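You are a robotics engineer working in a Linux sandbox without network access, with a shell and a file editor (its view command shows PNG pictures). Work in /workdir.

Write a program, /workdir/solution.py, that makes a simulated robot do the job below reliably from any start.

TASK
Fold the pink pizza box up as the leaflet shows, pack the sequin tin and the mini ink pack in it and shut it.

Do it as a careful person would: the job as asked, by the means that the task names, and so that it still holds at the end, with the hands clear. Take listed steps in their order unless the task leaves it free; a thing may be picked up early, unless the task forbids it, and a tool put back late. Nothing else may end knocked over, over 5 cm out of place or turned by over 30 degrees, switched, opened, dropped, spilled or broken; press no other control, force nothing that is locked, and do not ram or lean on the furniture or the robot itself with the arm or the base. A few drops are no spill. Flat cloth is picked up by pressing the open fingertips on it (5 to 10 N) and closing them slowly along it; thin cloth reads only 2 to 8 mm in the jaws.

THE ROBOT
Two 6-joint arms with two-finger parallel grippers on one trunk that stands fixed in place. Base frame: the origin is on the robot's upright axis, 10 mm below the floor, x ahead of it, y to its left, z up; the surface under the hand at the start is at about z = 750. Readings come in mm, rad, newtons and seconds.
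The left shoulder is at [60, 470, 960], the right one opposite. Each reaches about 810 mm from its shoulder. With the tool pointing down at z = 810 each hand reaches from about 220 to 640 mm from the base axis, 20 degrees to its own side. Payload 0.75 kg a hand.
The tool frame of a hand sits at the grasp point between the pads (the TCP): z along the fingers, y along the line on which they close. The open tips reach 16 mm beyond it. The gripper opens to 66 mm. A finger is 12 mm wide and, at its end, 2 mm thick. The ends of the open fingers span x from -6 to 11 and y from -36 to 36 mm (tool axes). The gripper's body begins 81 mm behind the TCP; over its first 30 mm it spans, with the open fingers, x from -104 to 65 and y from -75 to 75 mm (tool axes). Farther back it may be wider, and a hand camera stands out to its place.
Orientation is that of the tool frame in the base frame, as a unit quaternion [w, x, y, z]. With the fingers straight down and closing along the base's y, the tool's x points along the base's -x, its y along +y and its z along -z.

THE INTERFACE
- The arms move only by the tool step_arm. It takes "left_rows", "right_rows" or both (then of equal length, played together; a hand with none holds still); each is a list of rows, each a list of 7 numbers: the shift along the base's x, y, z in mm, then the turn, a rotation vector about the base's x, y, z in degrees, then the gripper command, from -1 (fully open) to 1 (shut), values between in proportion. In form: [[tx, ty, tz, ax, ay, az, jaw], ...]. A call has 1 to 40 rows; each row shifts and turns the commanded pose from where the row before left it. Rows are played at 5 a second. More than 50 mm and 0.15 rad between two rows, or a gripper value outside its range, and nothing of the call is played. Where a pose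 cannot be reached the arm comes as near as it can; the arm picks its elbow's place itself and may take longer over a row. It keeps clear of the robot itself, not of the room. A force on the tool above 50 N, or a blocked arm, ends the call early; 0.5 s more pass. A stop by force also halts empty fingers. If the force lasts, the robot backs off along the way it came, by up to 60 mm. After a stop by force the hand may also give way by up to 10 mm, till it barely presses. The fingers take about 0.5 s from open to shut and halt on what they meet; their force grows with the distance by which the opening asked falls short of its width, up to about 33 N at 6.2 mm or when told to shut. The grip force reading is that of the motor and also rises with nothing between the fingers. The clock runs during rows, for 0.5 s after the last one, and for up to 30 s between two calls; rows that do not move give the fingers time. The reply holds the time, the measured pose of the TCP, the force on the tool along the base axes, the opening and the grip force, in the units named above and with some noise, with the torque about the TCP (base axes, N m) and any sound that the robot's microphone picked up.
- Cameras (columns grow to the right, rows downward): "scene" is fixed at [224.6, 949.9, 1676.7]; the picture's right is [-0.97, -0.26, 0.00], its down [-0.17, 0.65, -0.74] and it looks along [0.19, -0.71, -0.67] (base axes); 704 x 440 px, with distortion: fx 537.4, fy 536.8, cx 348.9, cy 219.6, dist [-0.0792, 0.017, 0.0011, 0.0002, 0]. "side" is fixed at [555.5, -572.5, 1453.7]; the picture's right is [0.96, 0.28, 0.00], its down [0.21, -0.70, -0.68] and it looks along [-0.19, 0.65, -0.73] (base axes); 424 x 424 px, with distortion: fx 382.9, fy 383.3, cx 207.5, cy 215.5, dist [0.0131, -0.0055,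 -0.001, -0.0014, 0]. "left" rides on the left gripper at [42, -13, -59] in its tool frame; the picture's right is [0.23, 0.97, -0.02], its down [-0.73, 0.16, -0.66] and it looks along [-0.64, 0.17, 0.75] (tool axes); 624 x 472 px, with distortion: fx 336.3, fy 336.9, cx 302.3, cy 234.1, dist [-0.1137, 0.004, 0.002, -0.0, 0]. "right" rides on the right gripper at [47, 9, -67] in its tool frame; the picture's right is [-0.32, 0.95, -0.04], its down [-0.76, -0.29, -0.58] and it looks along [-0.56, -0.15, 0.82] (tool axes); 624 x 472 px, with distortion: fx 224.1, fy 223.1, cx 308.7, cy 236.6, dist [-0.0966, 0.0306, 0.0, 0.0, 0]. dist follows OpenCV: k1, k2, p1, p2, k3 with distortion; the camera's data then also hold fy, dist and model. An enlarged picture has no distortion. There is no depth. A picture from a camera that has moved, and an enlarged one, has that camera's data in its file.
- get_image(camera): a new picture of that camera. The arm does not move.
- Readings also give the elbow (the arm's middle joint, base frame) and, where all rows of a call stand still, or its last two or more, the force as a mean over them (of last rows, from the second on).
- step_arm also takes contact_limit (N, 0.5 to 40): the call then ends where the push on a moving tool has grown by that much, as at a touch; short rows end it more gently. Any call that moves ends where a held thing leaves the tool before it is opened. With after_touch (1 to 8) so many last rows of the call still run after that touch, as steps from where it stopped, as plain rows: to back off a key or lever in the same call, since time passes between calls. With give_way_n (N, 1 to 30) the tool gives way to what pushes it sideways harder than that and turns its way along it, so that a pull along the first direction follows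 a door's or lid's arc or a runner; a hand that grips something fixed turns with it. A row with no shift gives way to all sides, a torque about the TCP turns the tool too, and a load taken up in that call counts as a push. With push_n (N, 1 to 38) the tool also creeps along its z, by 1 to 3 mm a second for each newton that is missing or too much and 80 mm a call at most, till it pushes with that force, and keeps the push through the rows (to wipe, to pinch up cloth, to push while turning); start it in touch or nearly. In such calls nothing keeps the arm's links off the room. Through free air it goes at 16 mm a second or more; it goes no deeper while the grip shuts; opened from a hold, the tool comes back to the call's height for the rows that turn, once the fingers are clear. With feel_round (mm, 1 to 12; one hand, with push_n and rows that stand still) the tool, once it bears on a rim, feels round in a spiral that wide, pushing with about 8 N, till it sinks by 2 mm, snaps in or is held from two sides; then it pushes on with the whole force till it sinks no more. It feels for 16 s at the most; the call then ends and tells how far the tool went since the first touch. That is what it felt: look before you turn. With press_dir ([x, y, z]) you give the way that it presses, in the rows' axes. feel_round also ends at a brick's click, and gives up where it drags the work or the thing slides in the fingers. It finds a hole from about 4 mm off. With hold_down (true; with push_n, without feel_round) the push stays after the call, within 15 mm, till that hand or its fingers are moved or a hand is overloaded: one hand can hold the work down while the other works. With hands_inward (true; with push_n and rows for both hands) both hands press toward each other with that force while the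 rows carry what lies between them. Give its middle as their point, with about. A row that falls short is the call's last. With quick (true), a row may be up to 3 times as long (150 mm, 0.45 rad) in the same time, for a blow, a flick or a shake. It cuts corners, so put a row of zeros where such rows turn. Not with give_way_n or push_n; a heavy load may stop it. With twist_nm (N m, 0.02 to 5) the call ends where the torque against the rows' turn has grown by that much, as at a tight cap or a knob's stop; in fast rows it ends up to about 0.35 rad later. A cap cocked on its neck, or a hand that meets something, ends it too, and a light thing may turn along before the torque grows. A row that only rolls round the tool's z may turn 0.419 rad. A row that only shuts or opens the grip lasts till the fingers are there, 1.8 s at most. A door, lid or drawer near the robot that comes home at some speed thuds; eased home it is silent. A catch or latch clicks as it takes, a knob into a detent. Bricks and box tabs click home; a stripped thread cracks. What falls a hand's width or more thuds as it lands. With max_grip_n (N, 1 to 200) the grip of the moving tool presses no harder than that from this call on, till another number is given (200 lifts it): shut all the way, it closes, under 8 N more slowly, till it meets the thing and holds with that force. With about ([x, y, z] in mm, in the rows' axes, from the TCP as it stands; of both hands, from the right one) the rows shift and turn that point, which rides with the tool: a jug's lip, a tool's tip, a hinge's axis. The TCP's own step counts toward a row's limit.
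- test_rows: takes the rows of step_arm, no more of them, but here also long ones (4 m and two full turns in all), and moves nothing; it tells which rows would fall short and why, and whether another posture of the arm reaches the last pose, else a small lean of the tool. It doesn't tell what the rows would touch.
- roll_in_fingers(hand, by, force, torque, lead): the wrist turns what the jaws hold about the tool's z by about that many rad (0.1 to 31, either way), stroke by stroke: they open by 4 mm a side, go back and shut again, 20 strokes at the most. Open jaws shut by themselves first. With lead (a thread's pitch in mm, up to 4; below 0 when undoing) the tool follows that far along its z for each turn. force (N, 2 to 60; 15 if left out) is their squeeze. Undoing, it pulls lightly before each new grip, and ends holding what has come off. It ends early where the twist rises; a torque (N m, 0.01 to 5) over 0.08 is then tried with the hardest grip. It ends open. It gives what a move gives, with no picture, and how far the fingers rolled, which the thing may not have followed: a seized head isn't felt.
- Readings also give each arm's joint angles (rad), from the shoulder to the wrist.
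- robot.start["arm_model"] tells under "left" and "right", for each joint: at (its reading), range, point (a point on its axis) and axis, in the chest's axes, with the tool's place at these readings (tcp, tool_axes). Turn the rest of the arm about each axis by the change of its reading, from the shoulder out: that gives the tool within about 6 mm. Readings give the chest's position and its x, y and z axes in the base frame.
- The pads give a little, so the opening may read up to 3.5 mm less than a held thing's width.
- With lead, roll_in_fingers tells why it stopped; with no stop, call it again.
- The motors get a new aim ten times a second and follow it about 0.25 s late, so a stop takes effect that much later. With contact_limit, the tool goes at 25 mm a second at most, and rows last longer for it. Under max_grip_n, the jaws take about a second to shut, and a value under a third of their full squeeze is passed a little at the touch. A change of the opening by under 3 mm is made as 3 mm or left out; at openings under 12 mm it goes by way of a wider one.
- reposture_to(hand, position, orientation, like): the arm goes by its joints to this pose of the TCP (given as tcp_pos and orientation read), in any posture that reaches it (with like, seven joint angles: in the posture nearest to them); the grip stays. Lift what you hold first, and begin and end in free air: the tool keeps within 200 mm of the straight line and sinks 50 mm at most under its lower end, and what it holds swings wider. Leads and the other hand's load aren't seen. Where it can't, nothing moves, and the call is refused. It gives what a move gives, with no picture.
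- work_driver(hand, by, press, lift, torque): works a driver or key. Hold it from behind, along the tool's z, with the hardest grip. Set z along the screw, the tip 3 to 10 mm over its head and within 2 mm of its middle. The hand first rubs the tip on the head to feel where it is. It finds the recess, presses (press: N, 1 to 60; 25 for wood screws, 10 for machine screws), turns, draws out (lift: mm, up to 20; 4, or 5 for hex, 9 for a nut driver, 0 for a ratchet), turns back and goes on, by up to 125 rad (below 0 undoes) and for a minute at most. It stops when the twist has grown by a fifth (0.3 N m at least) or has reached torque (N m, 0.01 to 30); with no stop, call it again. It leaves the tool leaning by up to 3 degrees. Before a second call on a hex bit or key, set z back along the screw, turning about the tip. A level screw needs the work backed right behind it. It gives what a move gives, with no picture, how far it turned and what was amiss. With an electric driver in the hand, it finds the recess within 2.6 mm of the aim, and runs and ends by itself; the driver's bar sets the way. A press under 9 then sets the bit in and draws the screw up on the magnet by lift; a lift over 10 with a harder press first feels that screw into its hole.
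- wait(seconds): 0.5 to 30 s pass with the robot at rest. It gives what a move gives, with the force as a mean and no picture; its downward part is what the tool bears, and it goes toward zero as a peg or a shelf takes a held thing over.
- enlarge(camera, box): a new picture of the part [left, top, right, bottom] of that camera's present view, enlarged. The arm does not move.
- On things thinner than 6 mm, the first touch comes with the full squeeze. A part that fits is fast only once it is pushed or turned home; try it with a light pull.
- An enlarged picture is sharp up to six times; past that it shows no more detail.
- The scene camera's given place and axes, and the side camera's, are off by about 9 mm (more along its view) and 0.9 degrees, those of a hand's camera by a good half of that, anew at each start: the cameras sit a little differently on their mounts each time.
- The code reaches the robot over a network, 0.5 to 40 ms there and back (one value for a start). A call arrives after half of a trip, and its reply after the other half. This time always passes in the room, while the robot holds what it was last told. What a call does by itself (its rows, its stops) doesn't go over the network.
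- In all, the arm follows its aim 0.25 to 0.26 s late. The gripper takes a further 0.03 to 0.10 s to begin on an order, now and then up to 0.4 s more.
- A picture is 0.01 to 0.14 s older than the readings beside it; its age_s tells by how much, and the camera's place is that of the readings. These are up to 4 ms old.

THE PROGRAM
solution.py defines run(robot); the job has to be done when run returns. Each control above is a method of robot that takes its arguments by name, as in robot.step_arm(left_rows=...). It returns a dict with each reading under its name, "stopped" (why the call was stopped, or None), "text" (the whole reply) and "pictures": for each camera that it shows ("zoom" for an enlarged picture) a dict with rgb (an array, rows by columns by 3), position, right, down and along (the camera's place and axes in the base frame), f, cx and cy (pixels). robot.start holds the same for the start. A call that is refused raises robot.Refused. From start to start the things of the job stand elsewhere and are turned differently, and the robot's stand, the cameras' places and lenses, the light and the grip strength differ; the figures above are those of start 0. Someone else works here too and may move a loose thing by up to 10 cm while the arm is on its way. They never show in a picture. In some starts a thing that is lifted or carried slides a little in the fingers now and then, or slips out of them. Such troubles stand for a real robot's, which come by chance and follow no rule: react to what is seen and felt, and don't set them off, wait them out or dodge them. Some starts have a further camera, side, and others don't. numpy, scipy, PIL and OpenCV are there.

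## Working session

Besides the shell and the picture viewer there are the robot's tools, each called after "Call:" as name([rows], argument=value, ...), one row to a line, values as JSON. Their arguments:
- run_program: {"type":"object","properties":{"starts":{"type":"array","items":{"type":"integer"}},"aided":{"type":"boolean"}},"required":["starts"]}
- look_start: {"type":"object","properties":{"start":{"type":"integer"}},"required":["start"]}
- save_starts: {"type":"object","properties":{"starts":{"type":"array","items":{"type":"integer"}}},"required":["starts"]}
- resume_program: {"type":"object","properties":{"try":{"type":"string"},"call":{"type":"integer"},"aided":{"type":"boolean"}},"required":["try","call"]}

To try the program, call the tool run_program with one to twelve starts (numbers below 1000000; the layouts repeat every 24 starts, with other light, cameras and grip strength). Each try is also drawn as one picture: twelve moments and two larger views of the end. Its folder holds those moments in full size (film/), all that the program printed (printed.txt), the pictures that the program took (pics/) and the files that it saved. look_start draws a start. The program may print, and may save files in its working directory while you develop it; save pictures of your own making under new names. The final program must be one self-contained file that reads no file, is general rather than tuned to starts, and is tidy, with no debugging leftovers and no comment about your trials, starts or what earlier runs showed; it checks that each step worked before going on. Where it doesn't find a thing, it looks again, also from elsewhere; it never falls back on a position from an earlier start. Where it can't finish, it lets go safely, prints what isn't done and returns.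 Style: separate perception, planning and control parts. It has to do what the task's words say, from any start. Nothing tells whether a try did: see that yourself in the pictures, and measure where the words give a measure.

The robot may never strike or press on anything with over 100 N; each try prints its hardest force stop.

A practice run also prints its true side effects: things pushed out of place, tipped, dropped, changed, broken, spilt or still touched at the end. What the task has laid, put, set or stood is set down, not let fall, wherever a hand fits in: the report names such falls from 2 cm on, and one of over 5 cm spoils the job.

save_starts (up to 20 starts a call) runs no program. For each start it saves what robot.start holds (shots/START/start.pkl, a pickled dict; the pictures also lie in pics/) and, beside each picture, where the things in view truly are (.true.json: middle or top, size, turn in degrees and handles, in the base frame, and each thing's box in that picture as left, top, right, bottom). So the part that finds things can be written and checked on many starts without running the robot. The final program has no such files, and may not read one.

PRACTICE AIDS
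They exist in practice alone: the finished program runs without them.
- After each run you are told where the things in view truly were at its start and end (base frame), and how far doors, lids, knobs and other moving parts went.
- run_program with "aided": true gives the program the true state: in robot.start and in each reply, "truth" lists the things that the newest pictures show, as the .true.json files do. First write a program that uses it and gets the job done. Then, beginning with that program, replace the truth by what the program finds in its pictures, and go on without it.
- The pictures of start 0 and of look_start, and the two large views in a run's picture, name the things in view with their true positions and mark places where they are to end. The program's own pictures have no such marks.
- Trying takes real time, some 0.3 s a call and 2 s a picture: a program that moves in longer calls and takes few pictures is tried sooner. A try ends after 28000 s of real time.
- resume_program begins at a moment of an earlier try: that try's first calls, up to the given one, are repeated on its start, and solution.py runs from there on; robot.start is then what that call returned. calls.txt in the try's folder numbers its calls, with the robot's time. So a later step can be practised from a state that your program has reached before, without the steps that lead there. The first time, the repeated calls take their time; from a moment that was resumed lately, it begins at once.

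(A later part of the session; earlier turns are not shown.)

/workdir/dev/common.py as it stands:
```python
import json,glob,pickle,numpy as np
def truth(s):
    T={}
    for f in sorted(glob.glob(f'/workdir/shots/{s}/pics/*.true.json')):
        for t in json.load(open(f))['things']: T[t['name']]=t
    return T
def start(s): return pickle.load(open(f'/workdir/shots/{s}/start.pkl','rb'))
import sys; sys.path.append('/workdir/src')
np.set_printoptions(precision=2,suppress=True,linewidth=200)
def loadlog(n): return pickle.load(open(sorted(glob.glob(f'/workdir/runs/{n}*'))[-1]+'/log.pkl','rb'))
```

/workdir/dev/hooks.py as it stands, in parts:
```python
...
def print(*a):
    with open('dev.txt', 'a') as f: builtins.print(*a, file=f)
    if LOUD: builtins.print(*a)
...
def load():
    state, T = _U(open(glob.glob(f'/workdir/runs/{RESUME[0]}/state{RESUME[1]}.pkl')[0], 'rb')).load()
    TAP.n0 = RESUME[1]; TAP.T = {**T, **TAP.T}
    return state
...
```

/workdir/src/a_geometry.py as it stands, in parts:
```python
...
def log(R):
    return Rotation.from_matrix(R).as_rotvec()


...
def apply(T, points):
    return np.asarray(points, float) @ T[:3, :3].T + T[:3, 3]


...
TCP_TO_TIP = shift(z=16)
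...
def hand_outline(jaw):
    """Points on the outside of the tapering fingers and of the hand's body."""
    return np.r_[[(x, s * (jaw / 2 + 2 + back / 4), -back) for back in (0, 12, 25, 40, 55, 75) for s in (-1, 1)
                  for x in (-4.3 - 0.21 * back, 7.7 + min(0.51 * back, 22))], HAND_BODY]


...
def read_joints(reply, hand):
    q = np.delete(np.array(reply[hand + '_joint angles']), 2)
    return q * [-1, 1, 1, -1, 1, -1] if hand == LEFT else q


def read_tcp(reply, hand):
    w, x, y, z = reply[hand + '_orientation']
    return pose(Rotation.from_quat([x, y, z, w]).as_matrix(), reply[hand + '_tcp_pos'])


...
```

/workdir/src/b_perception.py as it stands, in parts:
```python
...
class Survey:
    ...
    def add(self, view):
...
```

```bash
cd /workdir/dev && python3 tips.py right FW,WT,IW,LFE,RFE,LS,RS 056_start7:523-549 056_start1:561-587 056_start8:424-445
```

```text
== 056_start7
523 tips -22.9 -103.4 56.0 | -22.9 -69.0 89.3 F -9 -7 3 g0 FW80 WT7 IW12 LFE88 RFE89 LS77 RS91 t0 
524 tips -23.1 -91.3 52.5 | -23.3 -52.7 87.1 F -10 -9 3 g0 FW90 WT7 IW13 LFE92 RFE90 LS77 RS91 t0 
525 tips -22.4 -87.6 49.5 | -22.6 -46.9 86.3 F -10 -9 4 g1 FW90 WT10 IW18 LFE93 RFE90 LS77 RS91 t0 
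526 tips -22.9 -84.7 43.6 | -23.2 -41.1 83.0 F -11 -9 5 g0 FW90 WT14 IW24 LFE94 RFE90 LS77 RS91 t0 
527 tips -22.6 -82.1 39.6 | -23.0 -36.4 81.2 F -9 -10 5 g0 FW90 WT16 IW28 LFE95 RFE90 LS77 RS91 t0 
528 tips -22.8 -82.4 34.6 | -23.1 -33.5 77.4 F -9 -10 5 g1 FW90 WT19 IW34 LFE96 RFE90 LS77 RS91 t0 
529 tips -22.8 -83.9 31.3 | -22.7 -32.0 70.4 F 12 8 -4 g0 FW90 WT23 IW41 LFE98 RFE90 LS78 RS91 t0 
530 tips -23.1 -82.1 32.0 | -23.5 -27.6 67.5 F 0 -3 -3 g0 FW91 WT27 IW43 LFE99 RFE90 LS79 RS91 t0 
531 tips -23.0 -82.7 31.0 | -23.5 -26.0 62.8 F -8 -11 5 g0 FW90 WT28 IW49 LFE100 RFE90 LS80 RS91 t0 
532 tips -22.4 -82.6 30.6 | -22.6 -23.7 58.2 F -9 -13 7 g0 FW91 WT26 IW60 LFE101 RFE105 LS81 RS91 t0 
533 tips -22.8 -82.7 29.2 | -23.2 -22.2 52.9 F -9 -13 7 g0 FW91 WT27 IW67 LFE100 RFE98 LS83 RS91 t0 
534 tips -23.6 -85.6 24.1 | -24.4 -23.6 43.4 F -8 -12 4 g0 FW91 WT26 IW82 LFE96 RFE97 LS85 RS91 t0 
535 tips -26.0 -86.5 19.8 | -26.5 -23.3 35.3 F -10 -12 4 g0 FW89 WT26 IW94 LFE90 RFE90 LS84 RS91 t0 
536 tips -25.2 -88.6 21.7 | -25.5 -24.7 33.4 F -10 -13 5 g1 FW89 WT25 IW98 LFE90 RFE90 LS84 RS91 t0 
537 tips -23.3 -91.2 22.4 | -24.0 -26.5 30.2 F -10 -13 4 g1 FW89 WT25 IW103 LFE90 RFE90 LS85 RS91 t0 
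538 tips -22.5 -93.9 22.0 | -22.9 -29.1 26.3 F -10 -14 5 g0 FW89 WT25 IW108 LFE90 RFE90 LS85 RS91 t0 
539 tips -22.7 -100.1 20.5 | -23.4 -34.9 20.4 F -11 -15 3 g0 FW90 WT25 IW119 LFE90 RFE90 LS86 RS91 t0 
540 tips -23.1 -104.9 16.2 | -23.5 -39.7 15.9 F 11 19 -6 g0 FW90 WT25 IW126 LFE90 RFE90 LS87 RS91 t0 
541 tips -23.5 -108.0 13.5 | -23.9 -42.8 13.5 F 12 20 -4 g0 FW90 WT27 IW130 LFE90 RFE90 LS88 RS91 t0 
542 tips -24.0 -102.7 14.4 | -24.2 -42.2 14.4 F -10 -14 4 g0 FW90 WT26 IW130 LFE90 RFE90 LS88 RS91 t0 
543 tips -23.7 -95.7 13.3 | -24.3 -41.1 13.5 F -12 -16 4 g1 FW90 WT26 IW130 LFE90 RFE90 LS88 RS91 t0 
544 tips -24.3 -89.3 13.0 | -24.7 -41.7 12.8 F -10 -16 4 g1 FW90 WT26 IW130 LFE90 RFE90 LS88 RS91 t0 
545 tips -24.4 -83.2 13.4 | -24.6 -41.5 13.4 F -10 -16 4 g1 FW90 WT25 IW130 LFE90 RFE90 LS88 RS91 t0 
546 tips -24.6 -77.6 13.3 | -24.8 -41.8 13.2 F -11 -17 4 g0 FW90 WT25 IW131 LFE90 RFE90 LS88 RS91 t0 
547 tips -24.0 -72.2 13.3 | -24.2 -42.2 13.3 F -12 -17 3 g0 FW90 WT25 IW131 LFE90 RFE90 LS88 RS91 t0 
548 tips -25.2 -66.0 11.0 | -25.2 -60.1 10.9 F 13 21 -1 g5 FW90 WT54 IW125 LFE90 RFE90 LS88 RS91 t0 
== 056_start1
561 tips -21.4 -101.5 56.2 | -21.7 -67.0 89.6 F -10 -4 2 g0 FW81 WT5 IW16 LFE87 RFE89 LS78 RS91 t0 
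562 tips -22.5 -90.0 53.8 | -23.0 -51.6 88.8 F 18 6 -4 g0 FW90 WT5 IW16 LFE91 RFE90 LS78 RS91 t0 
563 tips -21.4 -87.2 50.9 | -21.7 -46.3 88.0 F -14 -8 5 g0 FW90 WT8 IW20 LFE92 RFE90 LS78 RS91 t0 
564 tips -21.5 -84.7 45.1 | -21.9 -41.4 84.3 F -14 -8 5 g0 FW90 WT11 IW26 LFE93 RFE90 LS78 RS91 t0 
565 tips -21.4 -82.4 39.7 | -21.7 -36.6 80.9 F -14 -8 5 g1 FW90 WT14 IW31 LFE94 RFE90 LS78 RS91 t0 
566 tips -21.4 -83.5 37.3 | -21.7 -34.7 79.9 F 19 8 -3 g1 FW90 WT15 IW34 LFE95 RFE90 LS78 RS91 t0 
567 tips -22.0 -81.6 35.0 | -22.4 -30.1 74.3 F 18 8 -2 g1 FW90 WT16 IW47 LFE96 RFE90 LS78 RS91 t0 
568 tips -23.0 -82.2 31.3 | -23.3 -28.1 66.9 F 17 8 -2 g1 FW90 WT16 IW58 LFE97 RFE90 LS79 RS91 t0 
569 tips -21.6 -83.7 32.2 | -22.5 -27.3 63.2 F 13 4 1 g0 FW91 WT16 IW65 LFE98 RFE96 LS80 RS91 t0 
570 tips -21.2 -83.5 34.6 | -22.4 -25.4 61.3 F 11 2 2 g0 FW91 WT16 IW70 LFE99 RFE117 LS81 RS91 t0 
571 tips -21.2 -82.7 34.5 | -22.5 -23.5 57.7 F -18 -18 16 g0 FW92 WT16 IW74 LFE100 RFE147 LS82 RS91 t0 
572 tips -21.0 -83.7 35.4 | -21.7 -22.9 55.5 F -18 -17 16 g0 FW92 WT16 IW77 LFE100 RFE147 LS82 RS91 t0 
573 tips -20.4 -84.9 36.6 | -21.2 -23.1 53.0 F -16 -15 18 g0 FW92 WT16 IW82 LFE99 RFE137 LS83 RS91 t0 
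574 tips -21.2 -85.3 37.6 | -21.9 -23.0 50.2 F -19 -19 19 g0 FW91 WT16 IW86 LFE99 RFE128 LS84 RS92 t0 
575 tips -20.0 -87.3 38.1 | -20.9 -23.9 47.2 F -15 -15 18 g0 FW91 WT15 IW92 LFE98 RFE117 LS85 RS92 t0 
576 tips -20.0 -87.6 41.4 | -21.2 -23.8 46.8 F -17 -15 21 g0 FW91 WT16 IW91 LFE97 RFE116 LS85 RS92 t0 
577 tips -20.1 -87.7 44.9 | -21.0 -23.3 47.0 F -16 -12 21 g0 FW91 WT16 IW91 LFE97 RFE116 LS85 RS92 t0 
578 tips -19.6 -89.6 43.8 | -20.7 -24.1 46.6 F 9 16 12 g2 FW91 WT14 IW94 LFE97 RFE115 LS85 RS92 t0 
579 tips -19.5 -91.7 43.1 | -20.8 -25.8 46.6 F 12 19 11 g4 FW90 WT13 IW97 LFE90 RFE113 LS83 RS92 t0 
580 tips -21.5 -86.6 42.9 | -21.5 -25.1 46.2 F -10 -1 21 g4 FW89 WT11 IW99 LFE90 RFE112 LS84 RS92 t0 
581 tips -21.8 -81.3 43.1 | -21.6 -25.7 45.8 F -14 -2 19 g6 FW89 WT11 IW100 LFE89 RFE111 LS84 RS92 t0 
582 tips -21.9 -75.3 43.7 | -20.9 -26.6 45.8 F -16 -5 21 g4 FW89 WT11 IW101 LFE90 RFE110 LS84 RS92 t0 
583 tips -21.8 -70.2 44.0 | -20.9 -27.0 45.4 F -18 -5 22 g3 FW89 WT10 IW102 LFE90 RFE109 LS84 RS92 t0 
584 tips -21.5 -65.2 43.6 | -20.7 -27.3 44.7 F -18 -6 22 g5 FW89 WT9 IW104 LFE90 RFE109 LS84 RS92 t0 
585 tips -21.0 -64.0 43.9 | -20.3 -27.3 44.9 F -12 -1 26 g19 FW90 WT1 IW112 LFE90 RFE108 LS84 RS92 t0 
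586 tips -20.8 -62.9 44.7 | -20.1 -32.5 45.8 F -2 4 12 g28 FW90 WT-1 IW117 LFE90 RFE104 LS84 RS92 t0 
== 056_start8
424 tips -23.3 -100.0 59.1 | -23.5 -65.9 92.6 F -8 -9 3 g0 FW79 WT5 IW18 LFE88 RFE89 LS78 RS91 t0 
425 tips -22.5 -88.9 54.3 | -22.3 -50.5 89.1 F -8 -11 4 g0 FW90 WT5 IW18 LFE90 RFE90 LS78 RS91 t0 
426 tips -21.8 -86.7 51.3 | -21.8 -46.2 88.1 F -8 -11 6 g0 FW90 WT7 IW21 LFE92 RFE90 LS78 RS91 t0 
427 tips -21.9 -83.8 46.4 | -22.2 -40.1 86.0 F -7 -10 6 g1 FW90 WT9 IW27 LFE93 RFE90 LS78 RS91 t0 
428 tips -22.2 -80.2 39.6 | -22.1 -34.2 81.2 F -6 -10 4 g0 FW90 WT13 IW34 LFE94 RFE90 LS78 RS91 t0 
429 tips -23.0 -78.5 34.9 | -23.5 -29.5 78.0 F -8 -8 7 g1 FW90 WT14 IW40 LFE95 RFE90 LS78 RS91 t0 
430 tips -22.3 -80.8 32.2 | -22.2 -29.0 71.4 F -2 -2 -3 g1 FW88 WT13 IW56 LFE93 RFE90 LS78 RS91 t0 
431 tips -22.9 -79.9 30.2 | -23.1 -25.5 66.1 F -9 -10 6 g1 FW90 WT13 IW63 LFE97 RFE90 LS79 RS91 t0 
432 tips -22.5 -80.9 31.1 | -22.8 -24.1 62.7 F -10 -14 7 g1 FW91 WT13 IW68 LFE98 RFE96 LS80 RS91 t0 
433 tips -22.3 -81.5 32.6 | -22.8 -22.8 60.0 F -10 -18 9 g0 FW91 WT13 IW72 LFE99 RFE117 LS81 RS91 t0 
434 tips -21.8 -82.2 33.8 | -22.2 -22.3 57.0 F -13 -22 14 g0 FW92 WT14 IW75 LFE100 RFE142 LS82 RS91 t0 
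435 tips -21.6 -83.7 35.4 | -22.1 -22.9 55.7 F -13 -23 16 g0 FW92 WT15 IW77 LFE100 RFE148 LS82 RS91 t0 
436 tips -21.2 -83.9 37.7 | -22.0 -22.1 53.7 F -15 -25 17 g0 FW92 WT17 IW78 LFE101 RFE148 LS83 RS91 t0 
437 tips -22.0 -84.3 37.9 | -22.9 -22.1 50.7 F -16 -27 19 g0 FW92 WT18 IW81 LFE100 RFE143 LS84 RS91 t0 
438 tips -22.4 -85.4 41.4 | -22.6 -22.6 50.8 F -16 -26 21 g0 FW92 WT22 IW77 LFE101 RFE143 LS84 RS92 t0 
439 tips -20.0 -85.6 45.1 | -21.8 -22.2 51.6 F -17 -27 23 g0 FW92 WT24 IW75 LFE101 RFE143 LS84 RS92 t0 
440 tips -21.2 -87.4 47.2 | -22.9 -22.3 50.9 F -11 -16 21 g1 FW91 WT24 IW75 LFE101 RFE143 LS84 RS92 t0 
441 tips -20.3 -89.3 47.2 | -21.9 -23.5 51.4 F 6 24 11 g4 FW91 WT22 IW77 LFE100 RFE142 LS84 RS92 t0 
442 tips -22.2 -91.4 46.9 | -22.6 -25.5 51.1 F 6 27 13 g3 FW88 WT21 IW80 LFE89 RFE139 LS83 RS92 t0 
443 tips -23.2 -87.2 47.3 | -22.7 -26.3 51.2 F -11 -3 25 g3 FW88 WT21 IW81 LFE89 RFE138 LS83 RS92 t0 
444 tips -23.1 -81.3 48.2 | -22.7 -26.9 51.1 F -17 -14 27 g2 FW88 WT21 IW82 LFE89 RFE138 LS83 RS92 t0 
445 tips -23.9 -74.0 48.6 | -22.6 -26.0 50.8 F -19 -16 26 g1 FW88 WT21 IW82 LFE89 RFE138 LS83 RS92 t0 
```

```bash
cd /workdir
cut -c1-150 runs/056_start13/dev.txt | head -40; echo; grep -n "raise_front_wall done" -B100 runs/056_start1/dev.txt | cut -d- -f2- | cut -c1-130 | head -75
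```

```text
68  item ST [0.74, 0.82] err 0.9 0.5 1.7 w-1.8 in box 31 -202 27
68  item MIP [0.86, 0.7] err 2.7 1.2 2.0 w0.8 in box 77 -273 27
[69 survey done]
  move to 302 200 -2
81  look q0.85 1s B 309 196 -2  | err  
89 left hand out of reach, approached as far as the arm can row 1 (row 1: the arm can't take that pose from this posture; short by 0.0 mm and 0.07 rad
Trying again: left hand out of reach, approached as far as the arm can
101  look q0.80 1s B 301 195 -1  | err  
108 pinch e 3 2 1 F28 w59.0/8 B 299 194 0 
109 half e -0 3 2 F18 w57.6/5 B 296 194 0 RS26
111 peak e -0 0 1 F19 w55.4/2 B 297 192 0 RS50
119  look q0.79 1s B 297 190 0 RS26 | err RS-5 
126 crease right side e 2 -1 1 F10 w2.4/7 B 293 190 -1 RS93
133  look q0.60 1s B 297 191 -1 RS53 | err  
140 crease right side e 3 -1 1 F4 w1.2/20 B 298 188 0 t1 RS136
146  look q0.77 1s B 300 191 -1 RS78 | err  
153 crease right side e 2 -1 1 F5 w1.0/20 B 303 190 0 RS137
160  look q0.77 1s B 302 191 -1 RS78 | err  
  move to 422 240 20
172  look q0.80 1s B 424 238 18  | err  
180 left hand out of reach, approached as far as the arm can row 1 (row 1: the arm can't take that pose from this posture; short by 0.0 mm and 0.087 r
Trying again: left hand out of reach, approached as far as the arm can
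192  look q0.74 1s B 434 244 19  | err  
200 left hand out of reach, approached as far as the arm can row 1 (row 1: the arm can't take that pose from this posture; short by 0.0 mm and 0.087 r
Trying again: left hand out of reach, approached as far as the arm can
212  look q0.81 1s B 443 249 20  | err  
  move to 422 240 20
224  look q0.83 1s B 429 240 20  | err  
232 left hand out of reach, approached as far as the arm can row 1 (row 1: the arm can't take that pose from this posture; short by 0.0 mm and 0.087 r
Trying again: left hand out of reach, approached as far as the arm can
244  look q0.81 1s B 439 247 21  | err  
  move to 422 240 20
256  look q0.82 1s B 430 239 20  | err  
264 left hand out of reach, approached as far as the arm can row 1 (row 1: the arm can't take that pose from this posture; short by 0.0 mm and 0.087 r
Trying again: left hand out of reach, approached as far as the arm can
276  look q0.72 1s B 441 245 21  | err  
  move to 422 240 20
288  look q0.76 1s B 430 240 20  | err x-2 
296 left hand out of reach, approached as far as the arm can row 1 (row 1: the arm can't take that pose from this posture; short by 0.0 mm and 0.087 r
Trying again: left hand out of reach, approached as far as the arm can

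68  item ST [0.83, 0.89] err -0.3 1.4 0.4 w-1.4 in box -69 -260 24
68  item MIP [0.91, 0.85] err -0.5 1.7 0.3 w0.6 in box -154 -205 26
[69 survey done]
  move to 338 280 38
81  look q0.76 1s B 359 261 32  | err  
  move to 350 280 41
93  look q0.75 1s B 356 264 33  | err  
104 pinch e 6 2 -1 F32 w56.8/11 B 356 264 33 
105 half e 6 3 0 F20 w55.6/8 B 356 264 33 RS26
107 peak e 3 3 -2 F17 w50.4/0 B 355 264 33 RS8
115  look q0.77 1s B 355 263 33  | err  
126 pinch e 6 3 -0 F30 w56.8/11 B 355 263 33 
127 half e 6 3 0 F21 w55.2/7 B 355 263 33 RS35
129 peak e 5 4 -1 F16 w50.8/0 B 352 260 34 RS22
137  look q0.71 1s B 351 259 34  | err  
  move to 326 280 34
149  look q0.70 1s B 340 271 34  | err  
156 crease right side e 0 1 -1 F11 w2.8/5 B 336 268 35 RS93
163  look q0.62 1s B 339 269 34 RS54 | err  
170 crease right side e 3 -1 1 F8 w0.8/28 B 341 266 36 t1 RS137
176  look q0.64 1s B 340 267 36 RS77 | err RS-4 
183 crease right side e 3 -1 1 F10 w0.8/28 B 341 266 37 t1 RS138
190  look q0.61 1s B 339 265 38 RS77 | err  
  move to 398 300 36
202  look q0.67 1s B 397 302 35  | err  
210 left hand out of reach, approached as far as the arm can row 1 (row 1: the arm can't take that pose from this posture; short b
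Trying again: left hand out of reach, approached as far as the arm can
222  look q0.73 1s B 398 302 35  | err  
230 left hand out of reach, approached as far as the arm can row 1 (row 1: the arm can't take that pose from this posture; short b
Trying again: left hand out of reach, approached as far as the arm can
242  look q0.76 1s B 398 302 35  | err  
250 left hand out of reach, approached as far as the arm can row 1 (row 1: the arm can't take that pose from this posture; short b
Trying again: left hand out of reach, approached as far as the arm can
262  look q0.73 1s B 398 302 35  | err  
273 pinch e 5 -2 0 F22 w56.4/8 B 398 302 35 
274 half e 6 -2 0 F25 w55.2/6 B 398 302 35 LS26
276 peak e 4 -1 -1 F19 w50.8/0 B 404 303 33 LS19
284  look q0.73 1s B 404 303 33  | err  
291 crease left side e 1 -0 1 F12 w0.8/28 B 403 304 34 LS99
298  look q0.69 1s B 403 304 34 LS57 | err  
305 crease left side e 0 -2 0 F11 w0.8/28 B 403 301 33 LS136
312  look q0.75 1s B 400 303 34 LS81 | err  
[312 fold_side_walls done]
  move to 338 280 -4
324  look q0.71 1s B 343 281 -3  | err  
  margins 14 4 64 17 59 17
  move to 302 300 -4
336  look q0.71 1s B 306 300 -4 RS72 | err  
350 crease right front ear e 0 0 1 F11 w0.8/28 B 306 299 -4 RS84 RFE147
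357  look q0.73 1s B 306 299 -4 RFE88 | err  
  move to 338 260 12
371  look q0.73 1s B 339 260 11 RS80 | err  
385 crease left front ear e 1 1 1 F11 w0.8/28 B 337 261 13 LFE145
392  look q0.61 1s B 336 260 13 LFE86 | err  
400 crease right back ear e 0 -0 0 F11 w0.8/28 B 338 261 13 RS85 RBE146
407  look q0.72 1s B 337 261 14 RBE87 | err  
  move to 326 300 -4
421  look q0.77 1s B 329 301 -3 RS82 | err  
433 left hand out of reach, approached as far as the arm can row 2 (row 2: the arm would meet the robot's body; short by 3.0 mm an
Trying again: left hand out of reach, approached as far as the arm can
448  look q0.75 1s B 329 301 -3  | err  
460 left hand out of reach, approached as far as the arm can row 4 (row 4: the arm would meet the robot's body; short by 3.0 mm an
Trying again: left hand out of reach, approached as far as the arm can
475  look q0.75 1s B 330 301 -3  | err  
489 crease left back ear e 1 -0 0 F6 w0.8/28 B 326 294 -7 LS85 LBE143
496  look q0.71 1s B 326 292 -7 LS82 LBE85 | err  
[498 fold_ears done]
505 pinch e 4 -2 0 F31 w56.0/11 B 326 293 -7 
506 half e 4 -2 0 F21 w55.2/9 B 326 293 -7 WT12 IW14
508 peak e 2 -3 -0 F18 w51.6/1 B 326 296 -8 IW36 LFE102
516  look q0.74 1s B 328 300 -7 WT0 IW16 LS78 LFE86 | err  
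529 crease front wall e 2 -1 -4 F12 w0.8/28 B 327 300 -7 FW60 WT-4 IW-2
537  look q0.70 4s B 325 300 -7 FW32 WT1 IW10 | err  
74:[537 raise_front_wall done]
```

```bash
cd /workdir/dev && grep -h "out of reach, " ../runs/056_*/dev.txt | grep -v Trying | cut -c1-330 | sed 's/approached as far as the arm can//' | awk '{$1="";print}' | sort | uniq -c | sort -rn | head -12; grep -c "out of reach" ../runs/056_*/dev.txt; python3 - <<'E'
from common import *
from d_planning import *
L=loadlog('056_start13')
for i in list(range(173,183)):
    n,k,r=L[i]
    if 'left_force' not in r: print(i,n); continue
    rows=np.array(k.get('left_rows',[[0]*7]))
    print(i,n,len(rows),rows[0],rows[:,:6].sum(0),np.degrees(read_joints(r,'left')).round(0),r['left_tcp_pos'],r['left_force'])
print(L[180][2]['text'][:900])
E
```

```text
     14  left hand out of reach, row 1 (row 1: the arm can't take that pose from this posture; short by 0.0 mm and 0.087 rad)
      5  left hand out of reach, row 1 (row 1: the arm can't take that pose from this posture; short by 0.0 mm and 0.07 rad)
      1  left hand out of reach, row 4 (row 4: the arm would meet the robot's body; short by 3.0 mm and 0.0 rad)
      1  left hand out of reach, row 2 (row 2: the arm would meet the robot's body; short by 3.0 mm and 0.0 rad)
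../runs/056_start1/dev.txt:10
../runs/056_start13/dev.txt:20
../runs/056_start2/dev.txt:0
../runs/056_start3/dev.txt:0
../runs/056_start4/dev.txt:0
../runs/056_start6/dev.txt:2
../runs/056_start7/dev.txt:10
../runs/056_start8/dev.txt:0
173 step_arm 13 [ -8.06 -22.86 -22.6   -0.82  -0.9    1.43  -0.76] [ -82.11 -262.41 -228.79  -14.46   -8.28   22.19] [-51.  15. 117.   9.  43.  18.] [314.0, 193.9, 836.5] [-5.5, 6.8, 2.5]
174 step_arm 2 [ 0.    0.    0.    0.    0.    0.   -0.76] [0. 0. 0. 0. 0. 0.] [-51.  15. 117.   9.  43.  18.] [314.1, 193.7, 836.2] [-5.5, 6.5, 3.6]
175 get_image
176 enlarge
177 step_arm 6 [ -3.11   4.39 -20.28   0.91   0.46  -0.21  -0.76] [ -3.55   4.21 -69.93   0.83   0.57  -0.21] [-51.  25. 119.  12.  32.  14.] [312.1, 194.0, 766.6] [0.6, -1.2, 3.9]
178 step_arm 15 [-2.33  2.74 -4.33  0.52  0.32  0.29 -0.76] [  4.    21.21 -25.42   1.51   7.41   1.25] [-46.  27. 116.   3.  34.  26.] [327.3, 201.8, 758.8] [6.0, -8.4, 27.6]
179 step_arm 2 [ 0.    0.    0.    0.    0.    0.   -0.66] [0. 0. 0. 0. 0. 0.] [-46.  27. 116.   3.  34.  26.] [327.6, 202.1, 758.8] [7.9, -9.0, 27.2]
180 step_arm 2 [ 0.    0.    0.    0.    0.    0.   -0.76] [0. 0. 0. 0. 0. 0.] [-46.  27. 116.   3.  34.  25.] [327.9, 202.2, 759.3] [1.6, -1.6, 1.4]
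181 step_arm 1 [ 6.49 -6.77 18.09 -1.7  -1.64 -0.16 -0.76] [ 6.49 -6.77 18.09 -1.7  -1.64 -0.16] [-46.  25. 120.   4.  28.  24.] [326.5, 203.4, 761.0] [10.3, -10.0, 6.4]
182 step_arm 2 [ 0.  0.  0.  0.  0.  0. -1.] [0. 0. 0. 0. 0. 0.] [-46.  25. 120.   4.  28.  24.] [328.3, 204.5, 761.4] [11.7, -9.7, 4.4]
time: 342.8
left_tcp_pos: [327.9, 202.2, 759.3]
left_orientation: [0.026, 0.603, 0.797, 0.013]
left_force: [1.6, -1.6, 1.4]
left_mean force: [1.22, -1.37, 1.55]
left_ft_torque: [0.18, 0.11, 0.04]
left_grip_width: 58.2
left_grip_force: 0.1
left_joint angles: [0.803, 0.475, 0.0, 2.028, -0.061, 0.592, -0.445]
left_elbow: [192.2, 333.0, 1200.1]
left hand out of reach, approached as far as the arm can: row 1 (row 1: the arm can't take that pose from this posture; short by 0.0 mm and 0.087 rad)
right_tcp_pos: [332.3, -272.6, 1001.1]
right_orientation: [-0.084, 0.711, -0.696, -0.054]
right_force: [0.7, 1.0, 4.3]
right_mean force: [0.22, 0.86, 4.2]
right_ft_torque: [-0.19, 0.15, 0.02]
right_grip_width: 66.0
right_grip_force: 0.0
right_joint angles: [0.541, -0.145, 0.0, 1.946, 0.155, 1.208, -1.098]
right_elbow: [73.8, -462.0, 1264.8]
left joints allow a turn about the tool's z of: [2.618, -3.491]
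```

```bash
cd /workdir/dev && python3 - <<'E'
from common import *
import re
for d in sorted(glob.glob('../runs/056_*')):
    L=pickle.load(open(d+'/log.pkl','rb')); lines=open(d+'/dev.txt').read().split('\n'); print(d)
    seen=set()
    for j,l in enumerate(lines):
        m=re.match(r'(\d+) (pinch|left hand out.*posture)',l)
        if not m: continue
        n=int(m.group(1)); i=n
        while len(L[i][1].get('left_rows',[]))==2: i-=1
        s=' '.join('%.1f:%.1f/%.0f'%(33*(1-L[k][1]['left_rows'][-1][6]),L[k][2]['left_grip_width'],L[k][2]['left_grip_force']) for k in range(i,n+1))
        out='OOR' if 'out' in m.group(2) else ' | '.join(re.sub(r'B \d+ \d+ -?\d+','',x.split(' F')[1]) for x in lines[j+1:j+3] if re.match(r'\d+ (half|peak)',x))
        if out=='OOR' and len(seen)>2: continue
        if out=='OOR': seen.add(n)
        print(' ',n,s,'Fz%.0f'%L[i+1][2]['left_force'][2],out)
E
```

```text
../runs/056_start1
  104 58.0:57.2/0 54.8:56.8/6 58.0:56.8/7 53.8:56.8/7 57.0:56.8/6 53.0:56.8/11 Fz30 20 w55.6/8  RS26 | 17 w50.4/0  RS8
  126 57.4:57.2/0 54.2:56.8/8 57.4:56.8/7 53.7:56.8/7 56.9:56.8/8 53.1:56.8/11 Fz29 21 w55.2/7  RS35 | 16 w50.8/0  RS22
  210 58.0:56.0/0 54.8:56.0/0 58.0:58.4/0 Fz23 OOR
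  230 58.0:56.4/0 54.8:56.4/0 58.0:58.4/0 Fz24 OOR
  250 58.0:55.6/0 54.8:55.6/0 58.0:57.6/0 Fz27 OOR
  273 58.0:56.8/0 54.8:56.4/7 58.0:56.4/6 54.1:56.4/6 57.3:56.4/7 53.1:56.4/8 Fz27 25 w55.2/6  LS26 | 19 w50.8/0  LS19
  505 55.9:56.4/2 52.7:56.0/11 Fz30 21 w55.2/9  WT12 IW14 | 18 w51.6/1  IW36 LFE102
../runs/056_start13
  89 58.0:57.6/0 54.8:57.6/5 58.0:57.6/5 Fz26 OOR
  108 58.0:59.2/2 54.8:59.0/8 Fz27 18 w57.6/5  RS26 | 19 w55.4/2  RS50
  180 58.0:58.2/0 54.8:55.6/0 58.0:58.2/0 Fz27 OOR
  200 58.0:57.6/0 54.8:55.0/1 58.0:57.6/0 Fz26 OOR
../runs/056_start2
  78 58.0:58.9/1 54.8:57.0/5 58.0:57.0/5 53.3:57.0/8 Fz21 27 w51.6/0  
  99 58.0:58.9/2 54.8:56.2/3 58.0:59.1/0 52.6:54.3/3 55.8:54.3/3 50.4:52.7/5 53.6:52.7/4 49.0:52.4/7 Fz30 36 w51.6/4  RS25 | 25 w50.5/8  RS45
  177 58.0:58.3/1 54.8:55.1/2 58.0:57.5/0 52.1:53.2/2 55.3:56.7/1 49.5:52.4/7 52.8:52.4/6 48.7:52.4/9 Fz26 35 w51.6/7  LS25 | 25 w50.0/6  LS44
  313 55.9:57.0/2 52.7:56.7/8 Fz32 24 w53.5/2  WT12 IW12 | 22 w48.9/0  WT-0 LS78 LFE97
../runs/056_start3
  76 58.0:58.2/1 54.8:57.9/9 Fz29 16 w56.0/3  RS25 | 18 w54.4/0  RS48
  186 58.0:57.3/0 54.8:54.7/1 58.0:57.0/0 51.8:53.1/4 55.0:55.4/0 49.8:52.8/10 Fz28 32 w52.2/7  LS24 | 24 w51.2/5  LS46
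  391 55.9:56.3/1 52.7:56.0/10 Fz30 21 w55.4/8  WT12 IW13 | 20 w51.2/0  WT1 IW3
  409 55.8:56.3/1 52.6:56.0/10 Fz27 21 w55.0/7  WT11 IW18 | 18 w53.1/4  WT8 IW44
../runs/056_start4
  98 58.0:57.2/0 54.8:54.0/0 58.0:57.2/0 51.6:50.8/0 54.8:54.4/0 48.4:49.8/4 51.6:52.2/0 46.8:49.6/10 Fz30 24 w49.6/10  LS22 | 18 w48.8/7  LS43
  156 58.0:58.0/1 54.8:57.8/9 Fz27 20 w56.6/5  RS27 | 16 w54.6/0  RS50
  282 55.9:56.0/0 52.7:55.6/9 Fz29 19 w55.0/6  WT12 IW13 | 16 w50.4/0  WT-3 IW8 LFE97
  300 55.3:55.6/0 52.1:54.2/9 Fz27 18 w53.0/5  WT6 IW32 | 17 w51.0/0  WT13 IW48
../runs/056_start6
  81 58.0:57.8/0 54.8:57.0/7 58.0:58.5/0 Fz28 OOR
  112 57.9:58.1/1 54.7:57.8/10 Fz25 20 w56.6/7  RS26 | 17 w53.6/0  RS16
  170 58.0:58.1/1 54.8:57.8/9 Fz20 28 w56.2/4  LS26 | 22 w54.7/0  LS49
  296 55.9:55.9/0 52.7:55.5/9 Fz26 19 w54.7/7  WT12 IW13 | 16 w51.3/0  WT0 IW4 LFE101
  314 55.7:56.2/0 52.5:55.5/10 Fz24 20 w54.7/7  WT10 IW18 | 16 w52.1/0  WT13 IW36
../runs/056_start7
  92 58.0:57.7/0 54.8:57.4/9 Fz26 20 w56.6/6  RS25 | 16 w53.5/0  RS7
  110 57.3:57.1/1 54.1:56.8/9 Fz29 19 w55.4/5  RS32 | 16 w53.5/0  RS55
  169 58.0:58.2/1 54.8:56.8/6 58.0:56.6/5 Fz25 OOR
  189 58.0:57.7/1 54.8:57.1/7 58.0:58.8/0 Fz25 OOR
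  209 58.0:57.7/0 54.8:56.6/7 58.0:56.6/6 Fz24 OOR
  260 58.0:58.2/2 54.8:57.4/10 Fz25 25 w56.3/7  LS26 | 21 w53.8/0  LS12
  310 56.8:57.4/1 53.6:56.6/10 Fz25 23 w54.3/3  LS41 | 19 w52.6/0  LS17
  448 55.9:55.4/0 52.7:55.2/8 Fz28 19 w54.3/7  WT12 IW12 | 15 w51.0/0  WT0 IW5
  466 55.6:55.7/0 52.4:55.4/8 Fz27 19 w54.6/6  WT10 IW20 | 17 w51.5/1  WT15 IW36 LS78 LFE99
../runs/056_start8
  130 58.0:58.5/0 54.8:55.5/3 58.0:58.0/0 52.7:54.5/5 55.9:54.5/4 51.2:52.8/4 54.4:52.8/5 49.4:52.5/9 Fz24 29 w51.8/7  LS24 | 25 w50.8/9  LS46
  241 58.0:58.5/2 54.8:58.0/9 Fz28 20 w56.5/5  RS27 | 18 w54.8/0  RS50
  355 55.9:56.2/1 52.7:56.0/10 Fz28 21 w55.2/8  WT12 IW13 | 16 w50.8/0  WT-2 LS78 LFE95
```

```bash
cd /workdir/dev && python3 - <<'E'
from common import *
from d_planning import *
L=loadlog('056_start1')
for i in list(range(428,436))+[459,460,487,488,489]:
    n,k,r=L[i]
    if 'left_force' not in r: print(i,n); continue
    rows=np.array(k.get('left_rows',[[0]*7]))
    T=read_tcp(r,'left')@TCP_TO_TIP; P=apply(T,hand_outline(r['left_grip_width'])); m=np.maximum(P[:,0]-183,P[:,2]-848)
    print(i,n,len(rows),np.degrees(read_joints(r,'left')).round(0),r['left_tcp_pos'],r['left_grip_width'],'x',T[:3,0],'z',T[:3,2],P[m.argmin()],m.min().round(), r['right_tcp_pos'])
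last=None
for i,(n,k,r) in enumerate(L):
    for t in r.get('truth',[]):
        if 'board' in t['name'] or 'mat' in t['name']:
            if last is None or np.abs(np.subtract(t['centre'],last)).max()>2: last=t['centre']; print(i,t['name'],t['centre'],t['yaw'],t['size'])
E
sed -n '/fold_back_wall done/,$p' ../runs/056_start4/dev.txt | cut -c1-150 | head -60;  sed -n '/fold_back_wall done/,$p' ../runs/056_start3/dev.txt | grep -v "carry\|seen\|item" | cut -c1-150 | head -60
```

```text
428 reposture_to 1 [-46.  18. 119.   3.  41.  25.] [314.6, 218.0, 805.2] 65.8 x [-0.31  0.95 -0.01] z [ 0.04  0.   -1.  ] [235.56 209.19 883.21] 53.0 [332.4, -271.7, 1001.7]
429 reposture_to 1 [-46.  18. 119.   3.  41.  25.] [314.4, 218.1, 805.3] 65.8 x [-0.31  0.95 -0.01] z [ 0.04  0.   -1.  ] [235.48 209.2  883.43] 52.0 [330.0, -272.9, 1008.4]
430 step_arm 1 [-46.  18. 119.   3.  41.  25.] [314.4, 218.1, 805.3] 65.8 x [-0.31  0.95 -0.01] z [ 0.04  0.   -1.  ] [235.48 209.2  883.43] 52.0 [332.3, -271.8, 1003.0]
431 step_arm 2 [-46.  14. 118.   2.  46.  25.] [314.8, 216.7, 834.3] 65.8 x [-0.31  0.95 -0.01] z [ 0.04 -0.   -1.  ] [235.62 207.99 912.18] 64.0 [332.4, -271.8, 1002.5]
432 step_arm 12 [-10.  -3.  96.  12.  89.  88.] [399.2, 452.9, 1053.9] 65.8 x [0.13 0.97 0.2 ] z [ 0.    0.2  -0.98] [ 364.07  456.49 1038.23] 190.0 [332.3, -272.0, 1002.3]
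433 step_arm 2 [-10.  -3.  95.  12.  89.  88.] [399.3, 453.6, 1054.1] 65.8 x [0.13 0.97 0.2 ] z [ 0.    0.2  -0.98] [ 364.15  457.21 1038.48] 190.0 [332.3, -272.0, 1002.3]
434 enlarge
435 enlarge
[416 fold_back_wall done]
424 crease right lid wing e -1 1 -1 F5 w0.8/33 B 350 151 11 t9 BW34 L9 LF-15 RLW151
431  look q0.71 1s B 435 162 39 BW39 L-1 LF-4 RLW90 | err  
  move to 446 160 -4
443  look q0.71 1s B 430 161 -4  | err  
450 crease left lid wing e 2 -2 4 F9 w0.8/33 B 445 156 1 t9 BW35 L8 LF-18 LLW150
457  look q0.69 2s B 437 157 -2 L-0 LF-8 LLW89 | err L+4 
464 crease lid flap e 1 -1 1 F8 w0.8/33 B 437 165 -2 t23 LF107
470  look q0.64 2s B 436 160 -2 LF63 | err L+5 
[470 fold_lid done]
480  item ST [0.79, 0.86, 0.71, 0.8] err -0.7 1.4 2.8 w-2.0 in box -106 -352 26
  move to 398 100 4
493  look q0.74 1s B 383 104 4  | err L+5 
   seen 0.8 [-0.1  0.   0. ]
501 carry e 1 -1 -1 F10 w45.4/8 B 383 104 4 
502 carry e 1 -1 -1 F11 w45.4/8 B 383 104 4 
503 carry e 0 -1 -2 F14 w45.4/7 B 383 104 4 
507 carry e 1 -1 -4 F23 w45.4/8 B 383 104 4 
508 set e 1 1 1 F13 w45.4/8 B 383 102 4 
515  look q0.75 1s B 384 101 4  | err  
522  item ST [0.76, 0.78] err -0.3 0.5 0.5 w-1.4 in box 30 8 18
[522 pack TIN done]
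528  item MIP [0.86, 0.86] err -1.5 1.5 1.9 w0.4 in box -19 -360 27
   seen 0.6 [ 0.1 -0.   0. ]
536 carry e -2 -1 -2 F6 w41.2/9 B 384 101 4 
537 carry e -0 0 -0 F7 w41.2/9 B 384 101 4 
538 carry e 1 -1 0 F13 w41.2/8 B 384 101 4 
542 carry e 2 -2 -1 F22 w41.2/8 B 384 101 4 
543 set e -1 -2 -1 F8 w41.2/9 B 383 102 3 
550  look q0.74 1s B 377 99 2  | err  
557  item MIP [0.66, 0.88] err -0.3 0.4 -0.5 w0.3 in box -31 1 19
[557 pack INK_PACK done]
570 over e -2 3 2 F7 w65.6/0 B 377 98 1 t1 BW90 L55
571 pushed e 3 -0 1 F15 w50.0/0 B 378 95 1 LF120
572 down e 2 -2 -1 F5 w50.0/0 B 379 100 1 L74 LF115
574 home e -3 1 0 F8 w65.8/0 B 377 96 1 BW88 L90 LF89
583  look q0.67 4s B 378 59 2 BW50 L46 LF67 | err  
  move to 362 100 4
595  look q0.67 4s B 344 105 4 BW40 | err L+4 LF-5 
602 crease right lid wing e 1 0 0 F9 w0.0/26 B 330 99 4 BW8 L64 LF114
609  look q0.76 6s B 330 99 4 BW13 L40 LF68 | err  
616 crease left lid wing e 1 1 -1 F3 w0.6/32 B 396 153 35 t3 BW1 LF54 LLW126
623  look q0.71 4s B 357 95 12 BW8 L27 LLW87 | err LLW-6 
630 crease left lid wing e 4 1 -0 F6 w0.8/33 B 370 105 18 t1 BW0 L34 LF-29 LLW154
637  look q0.68 3s B 287 71 -12 BW4 LF-8 LLW93 | err  
644 crease lid flap e -1 -2 0 F7 w0.8/33 B 285 65 -12 BW-0 L8 LF114
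650  look q0.64 1s B 283 67 -12 BW8 L21 LF65 | err  
Trying again: stopped in row 13 (left hand): the force on the tool passed its limit at 52 N (the readings are from after the stop); the commanded pose
677  look q0.69 5s B 283 66 -12 WT96 IW84 BW13 L25 | err  
684 crease right lid wing e -1 -1 -1 F5 w0.0/26 B 284 65 -14 BW4 L19 LF62
691  look q0.71 1s B 284 65 -14  | err  
698 crease right lid wing e -0 0 1 F4 w0.8/33 B 278 73 -19 LF-30 RLW151
705  look q0.71 3s B 356 36 11 LF-8 RLW91 | err  
712 crease lid flap e -2 3 -1 F10 w0.8/33 B 354 43 10 BW-0 L11 LF111
718  look q0.70 1s B 352 41 10 L17 LF62 | err  
Trying again: stopped in row 2 (left hand): the force on the tool passed its limit at 67 N (the readings are from after the stop); the commanded pose 
745  look q0.75 6s B 353 41 10 L13 LF58 | err  
752 crease right lid wing e -1 -0 2 F10 w0.8/33 B 349 45 7 t1 L10 LF-31 RLW150
759  look q0.73 3s B 353 42 10 LF-8 RLW91 | err  
Trying again: stopped in row 5 (left hand): the force on the tool passed its limit at 67 N (the readings are from after the stop); the commanded pose 
[526 fold_back_wall done]
534 crease right lid wing e 4 2 10 F6 w0.6/33 B 343 150 8 t6 L7 LF-11 RLW150
541  look q0.65 2s B 399 140 30 L-2 LF-1 RLW90 | err LF+5 
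  move to 410 140 -4
553  look q0.73 1s B 416 137 -5  | err  
560 crease left lid wing e 3 0 14 F9 w1.0/33 B 432 127 0 t13 L5 LF-12 LLW147
567  look q0.69 2s B 417 128 -4 L-2 LF-2 LLW88 | err LF-5 
574 crease left lid wing e 8 -0 10 F10 w1.0/33 B 430 125 1 t8 L4 LF-5 LLW152
581  look q0.62 1s B 362 114 -26 L-2 LF-1 LLW91 | err  
  move to 362 120 -4
593  look q0.71 1s B 368 114 -4  | err LF-4 
600 crease lid flap e 5 3 12 F10 w0.6/33 B 368 125 -4 t17 L2 LF108
606  look q0.66 1s B 364 120 -4 LF63 | err  
[606 fold_lid done]
627 set e -4 4 -2 F22 w49.0/8 B 366 122 -4 
634  look q0.74 1s B 366 120 -5  | err  
[645 pack TIN done]
666 set e -2 2 -3 F13 w40.3/8 B 366 124 -6 L-1
673  look q0.72 1s B 363 123 -8  | err  
[680 pack INK_PACK done]
693 over e 9 -1 10 F5 w65.9/1 B 363 123 -8 WT96 IW84 BW90 L49 LBE90 RBE90
694 pushed e 2 -3 -11 F14 w49.9/0 B 363 121 -7 LF84
695 down e 3 -0 -0 F18 w49.9/0 B 364 121 -7 L56 LF89
697 home e 10 -1 19 F24 w65.9/1 B 364 113 -8 t5 BW86 L77 LF37
706  look q0.59 5s B 364 123 -8 BW48 L37 LF52 LBE87 RBE87 | err  
713 crease right lid wing e 6 -2 12 F12 w0.6/33 B 326 191 -46 BW41 LF60 RLW112
720  look q0.66 2s B 329 193 -44 RLW72 | err RLW-4 
727 crease right lid wing e 6 -3 14 F7 w1.3/33 B 388 333 -116 t10 BW8 L75 LF64 RLW83
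734  look q0.66 5s B 391 337 -116 BW22 L37 RLW56 | err LF+7 
  move to 386 300 4
747  look q0.67 1s B 391 297 3  | err  
754 crease right lid wing e 6 3 13 F4 w1.0/34 B 332 330 -25 t5 BW6 L45 LF28 RLW136
761  look q0.70 3s B 351 303 -14 L36 LF45 RLW75 | err  
768 crease right lid wing e 9 3 12 F8 w0.6/33 B 357 306 -18 t1 L40 LF-19 RLW161
775  look q0.70 3s B 352 305 -17 L34 LF-2 RLW96 | err  
782 crease left lid wing e 7 -0 10 F10 w0.6/34 B 357 303 -15 BW11 L30 LF-12 LLW155
789  look q0.65 3s B 355 304 -17 BW6 L35 LF-2 LLW93 | err  
796 crease lid flap e 1 3 8 F4 w0.6/33 B 353 309 -18 t1 BW-0 L5 LF119
802  look q0.70 2s B 352 309 -19 BW10 L22 LF71 | err  
  move to 314 260 -4
814  look q0.72 1s B 324 256 -4  | err L+4 
Trying again: stopped in row 22 (left hand): the force on the tool passed its limit at 57 N (the readings are from after the stop); the commanded pose
841  look q0.74 5s B 328 250 -8 BW15 | err  
855 over e 0 1 4 F7 w65.9/1 B 328 249 -8 BW90 L56 LF74
856 pushed e 1 -2 -3 F17 w49.9/0 B 328 247 -8 L60 LF116
857 down e 3 -3 0 F6 w49.9/0 B 328 248 -8 BW87 L81
859 home e 0 -0 5 F24 w65.9/1 B 327 243 -8 L85 LF94
868  look q0.62 4s B 327 246 -8 LLW89 | err L+9 
[868 shut done]Traceback (most recent call last):
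  File "<stdin>", line 5, in <module>
IndexError: list index out of range
```

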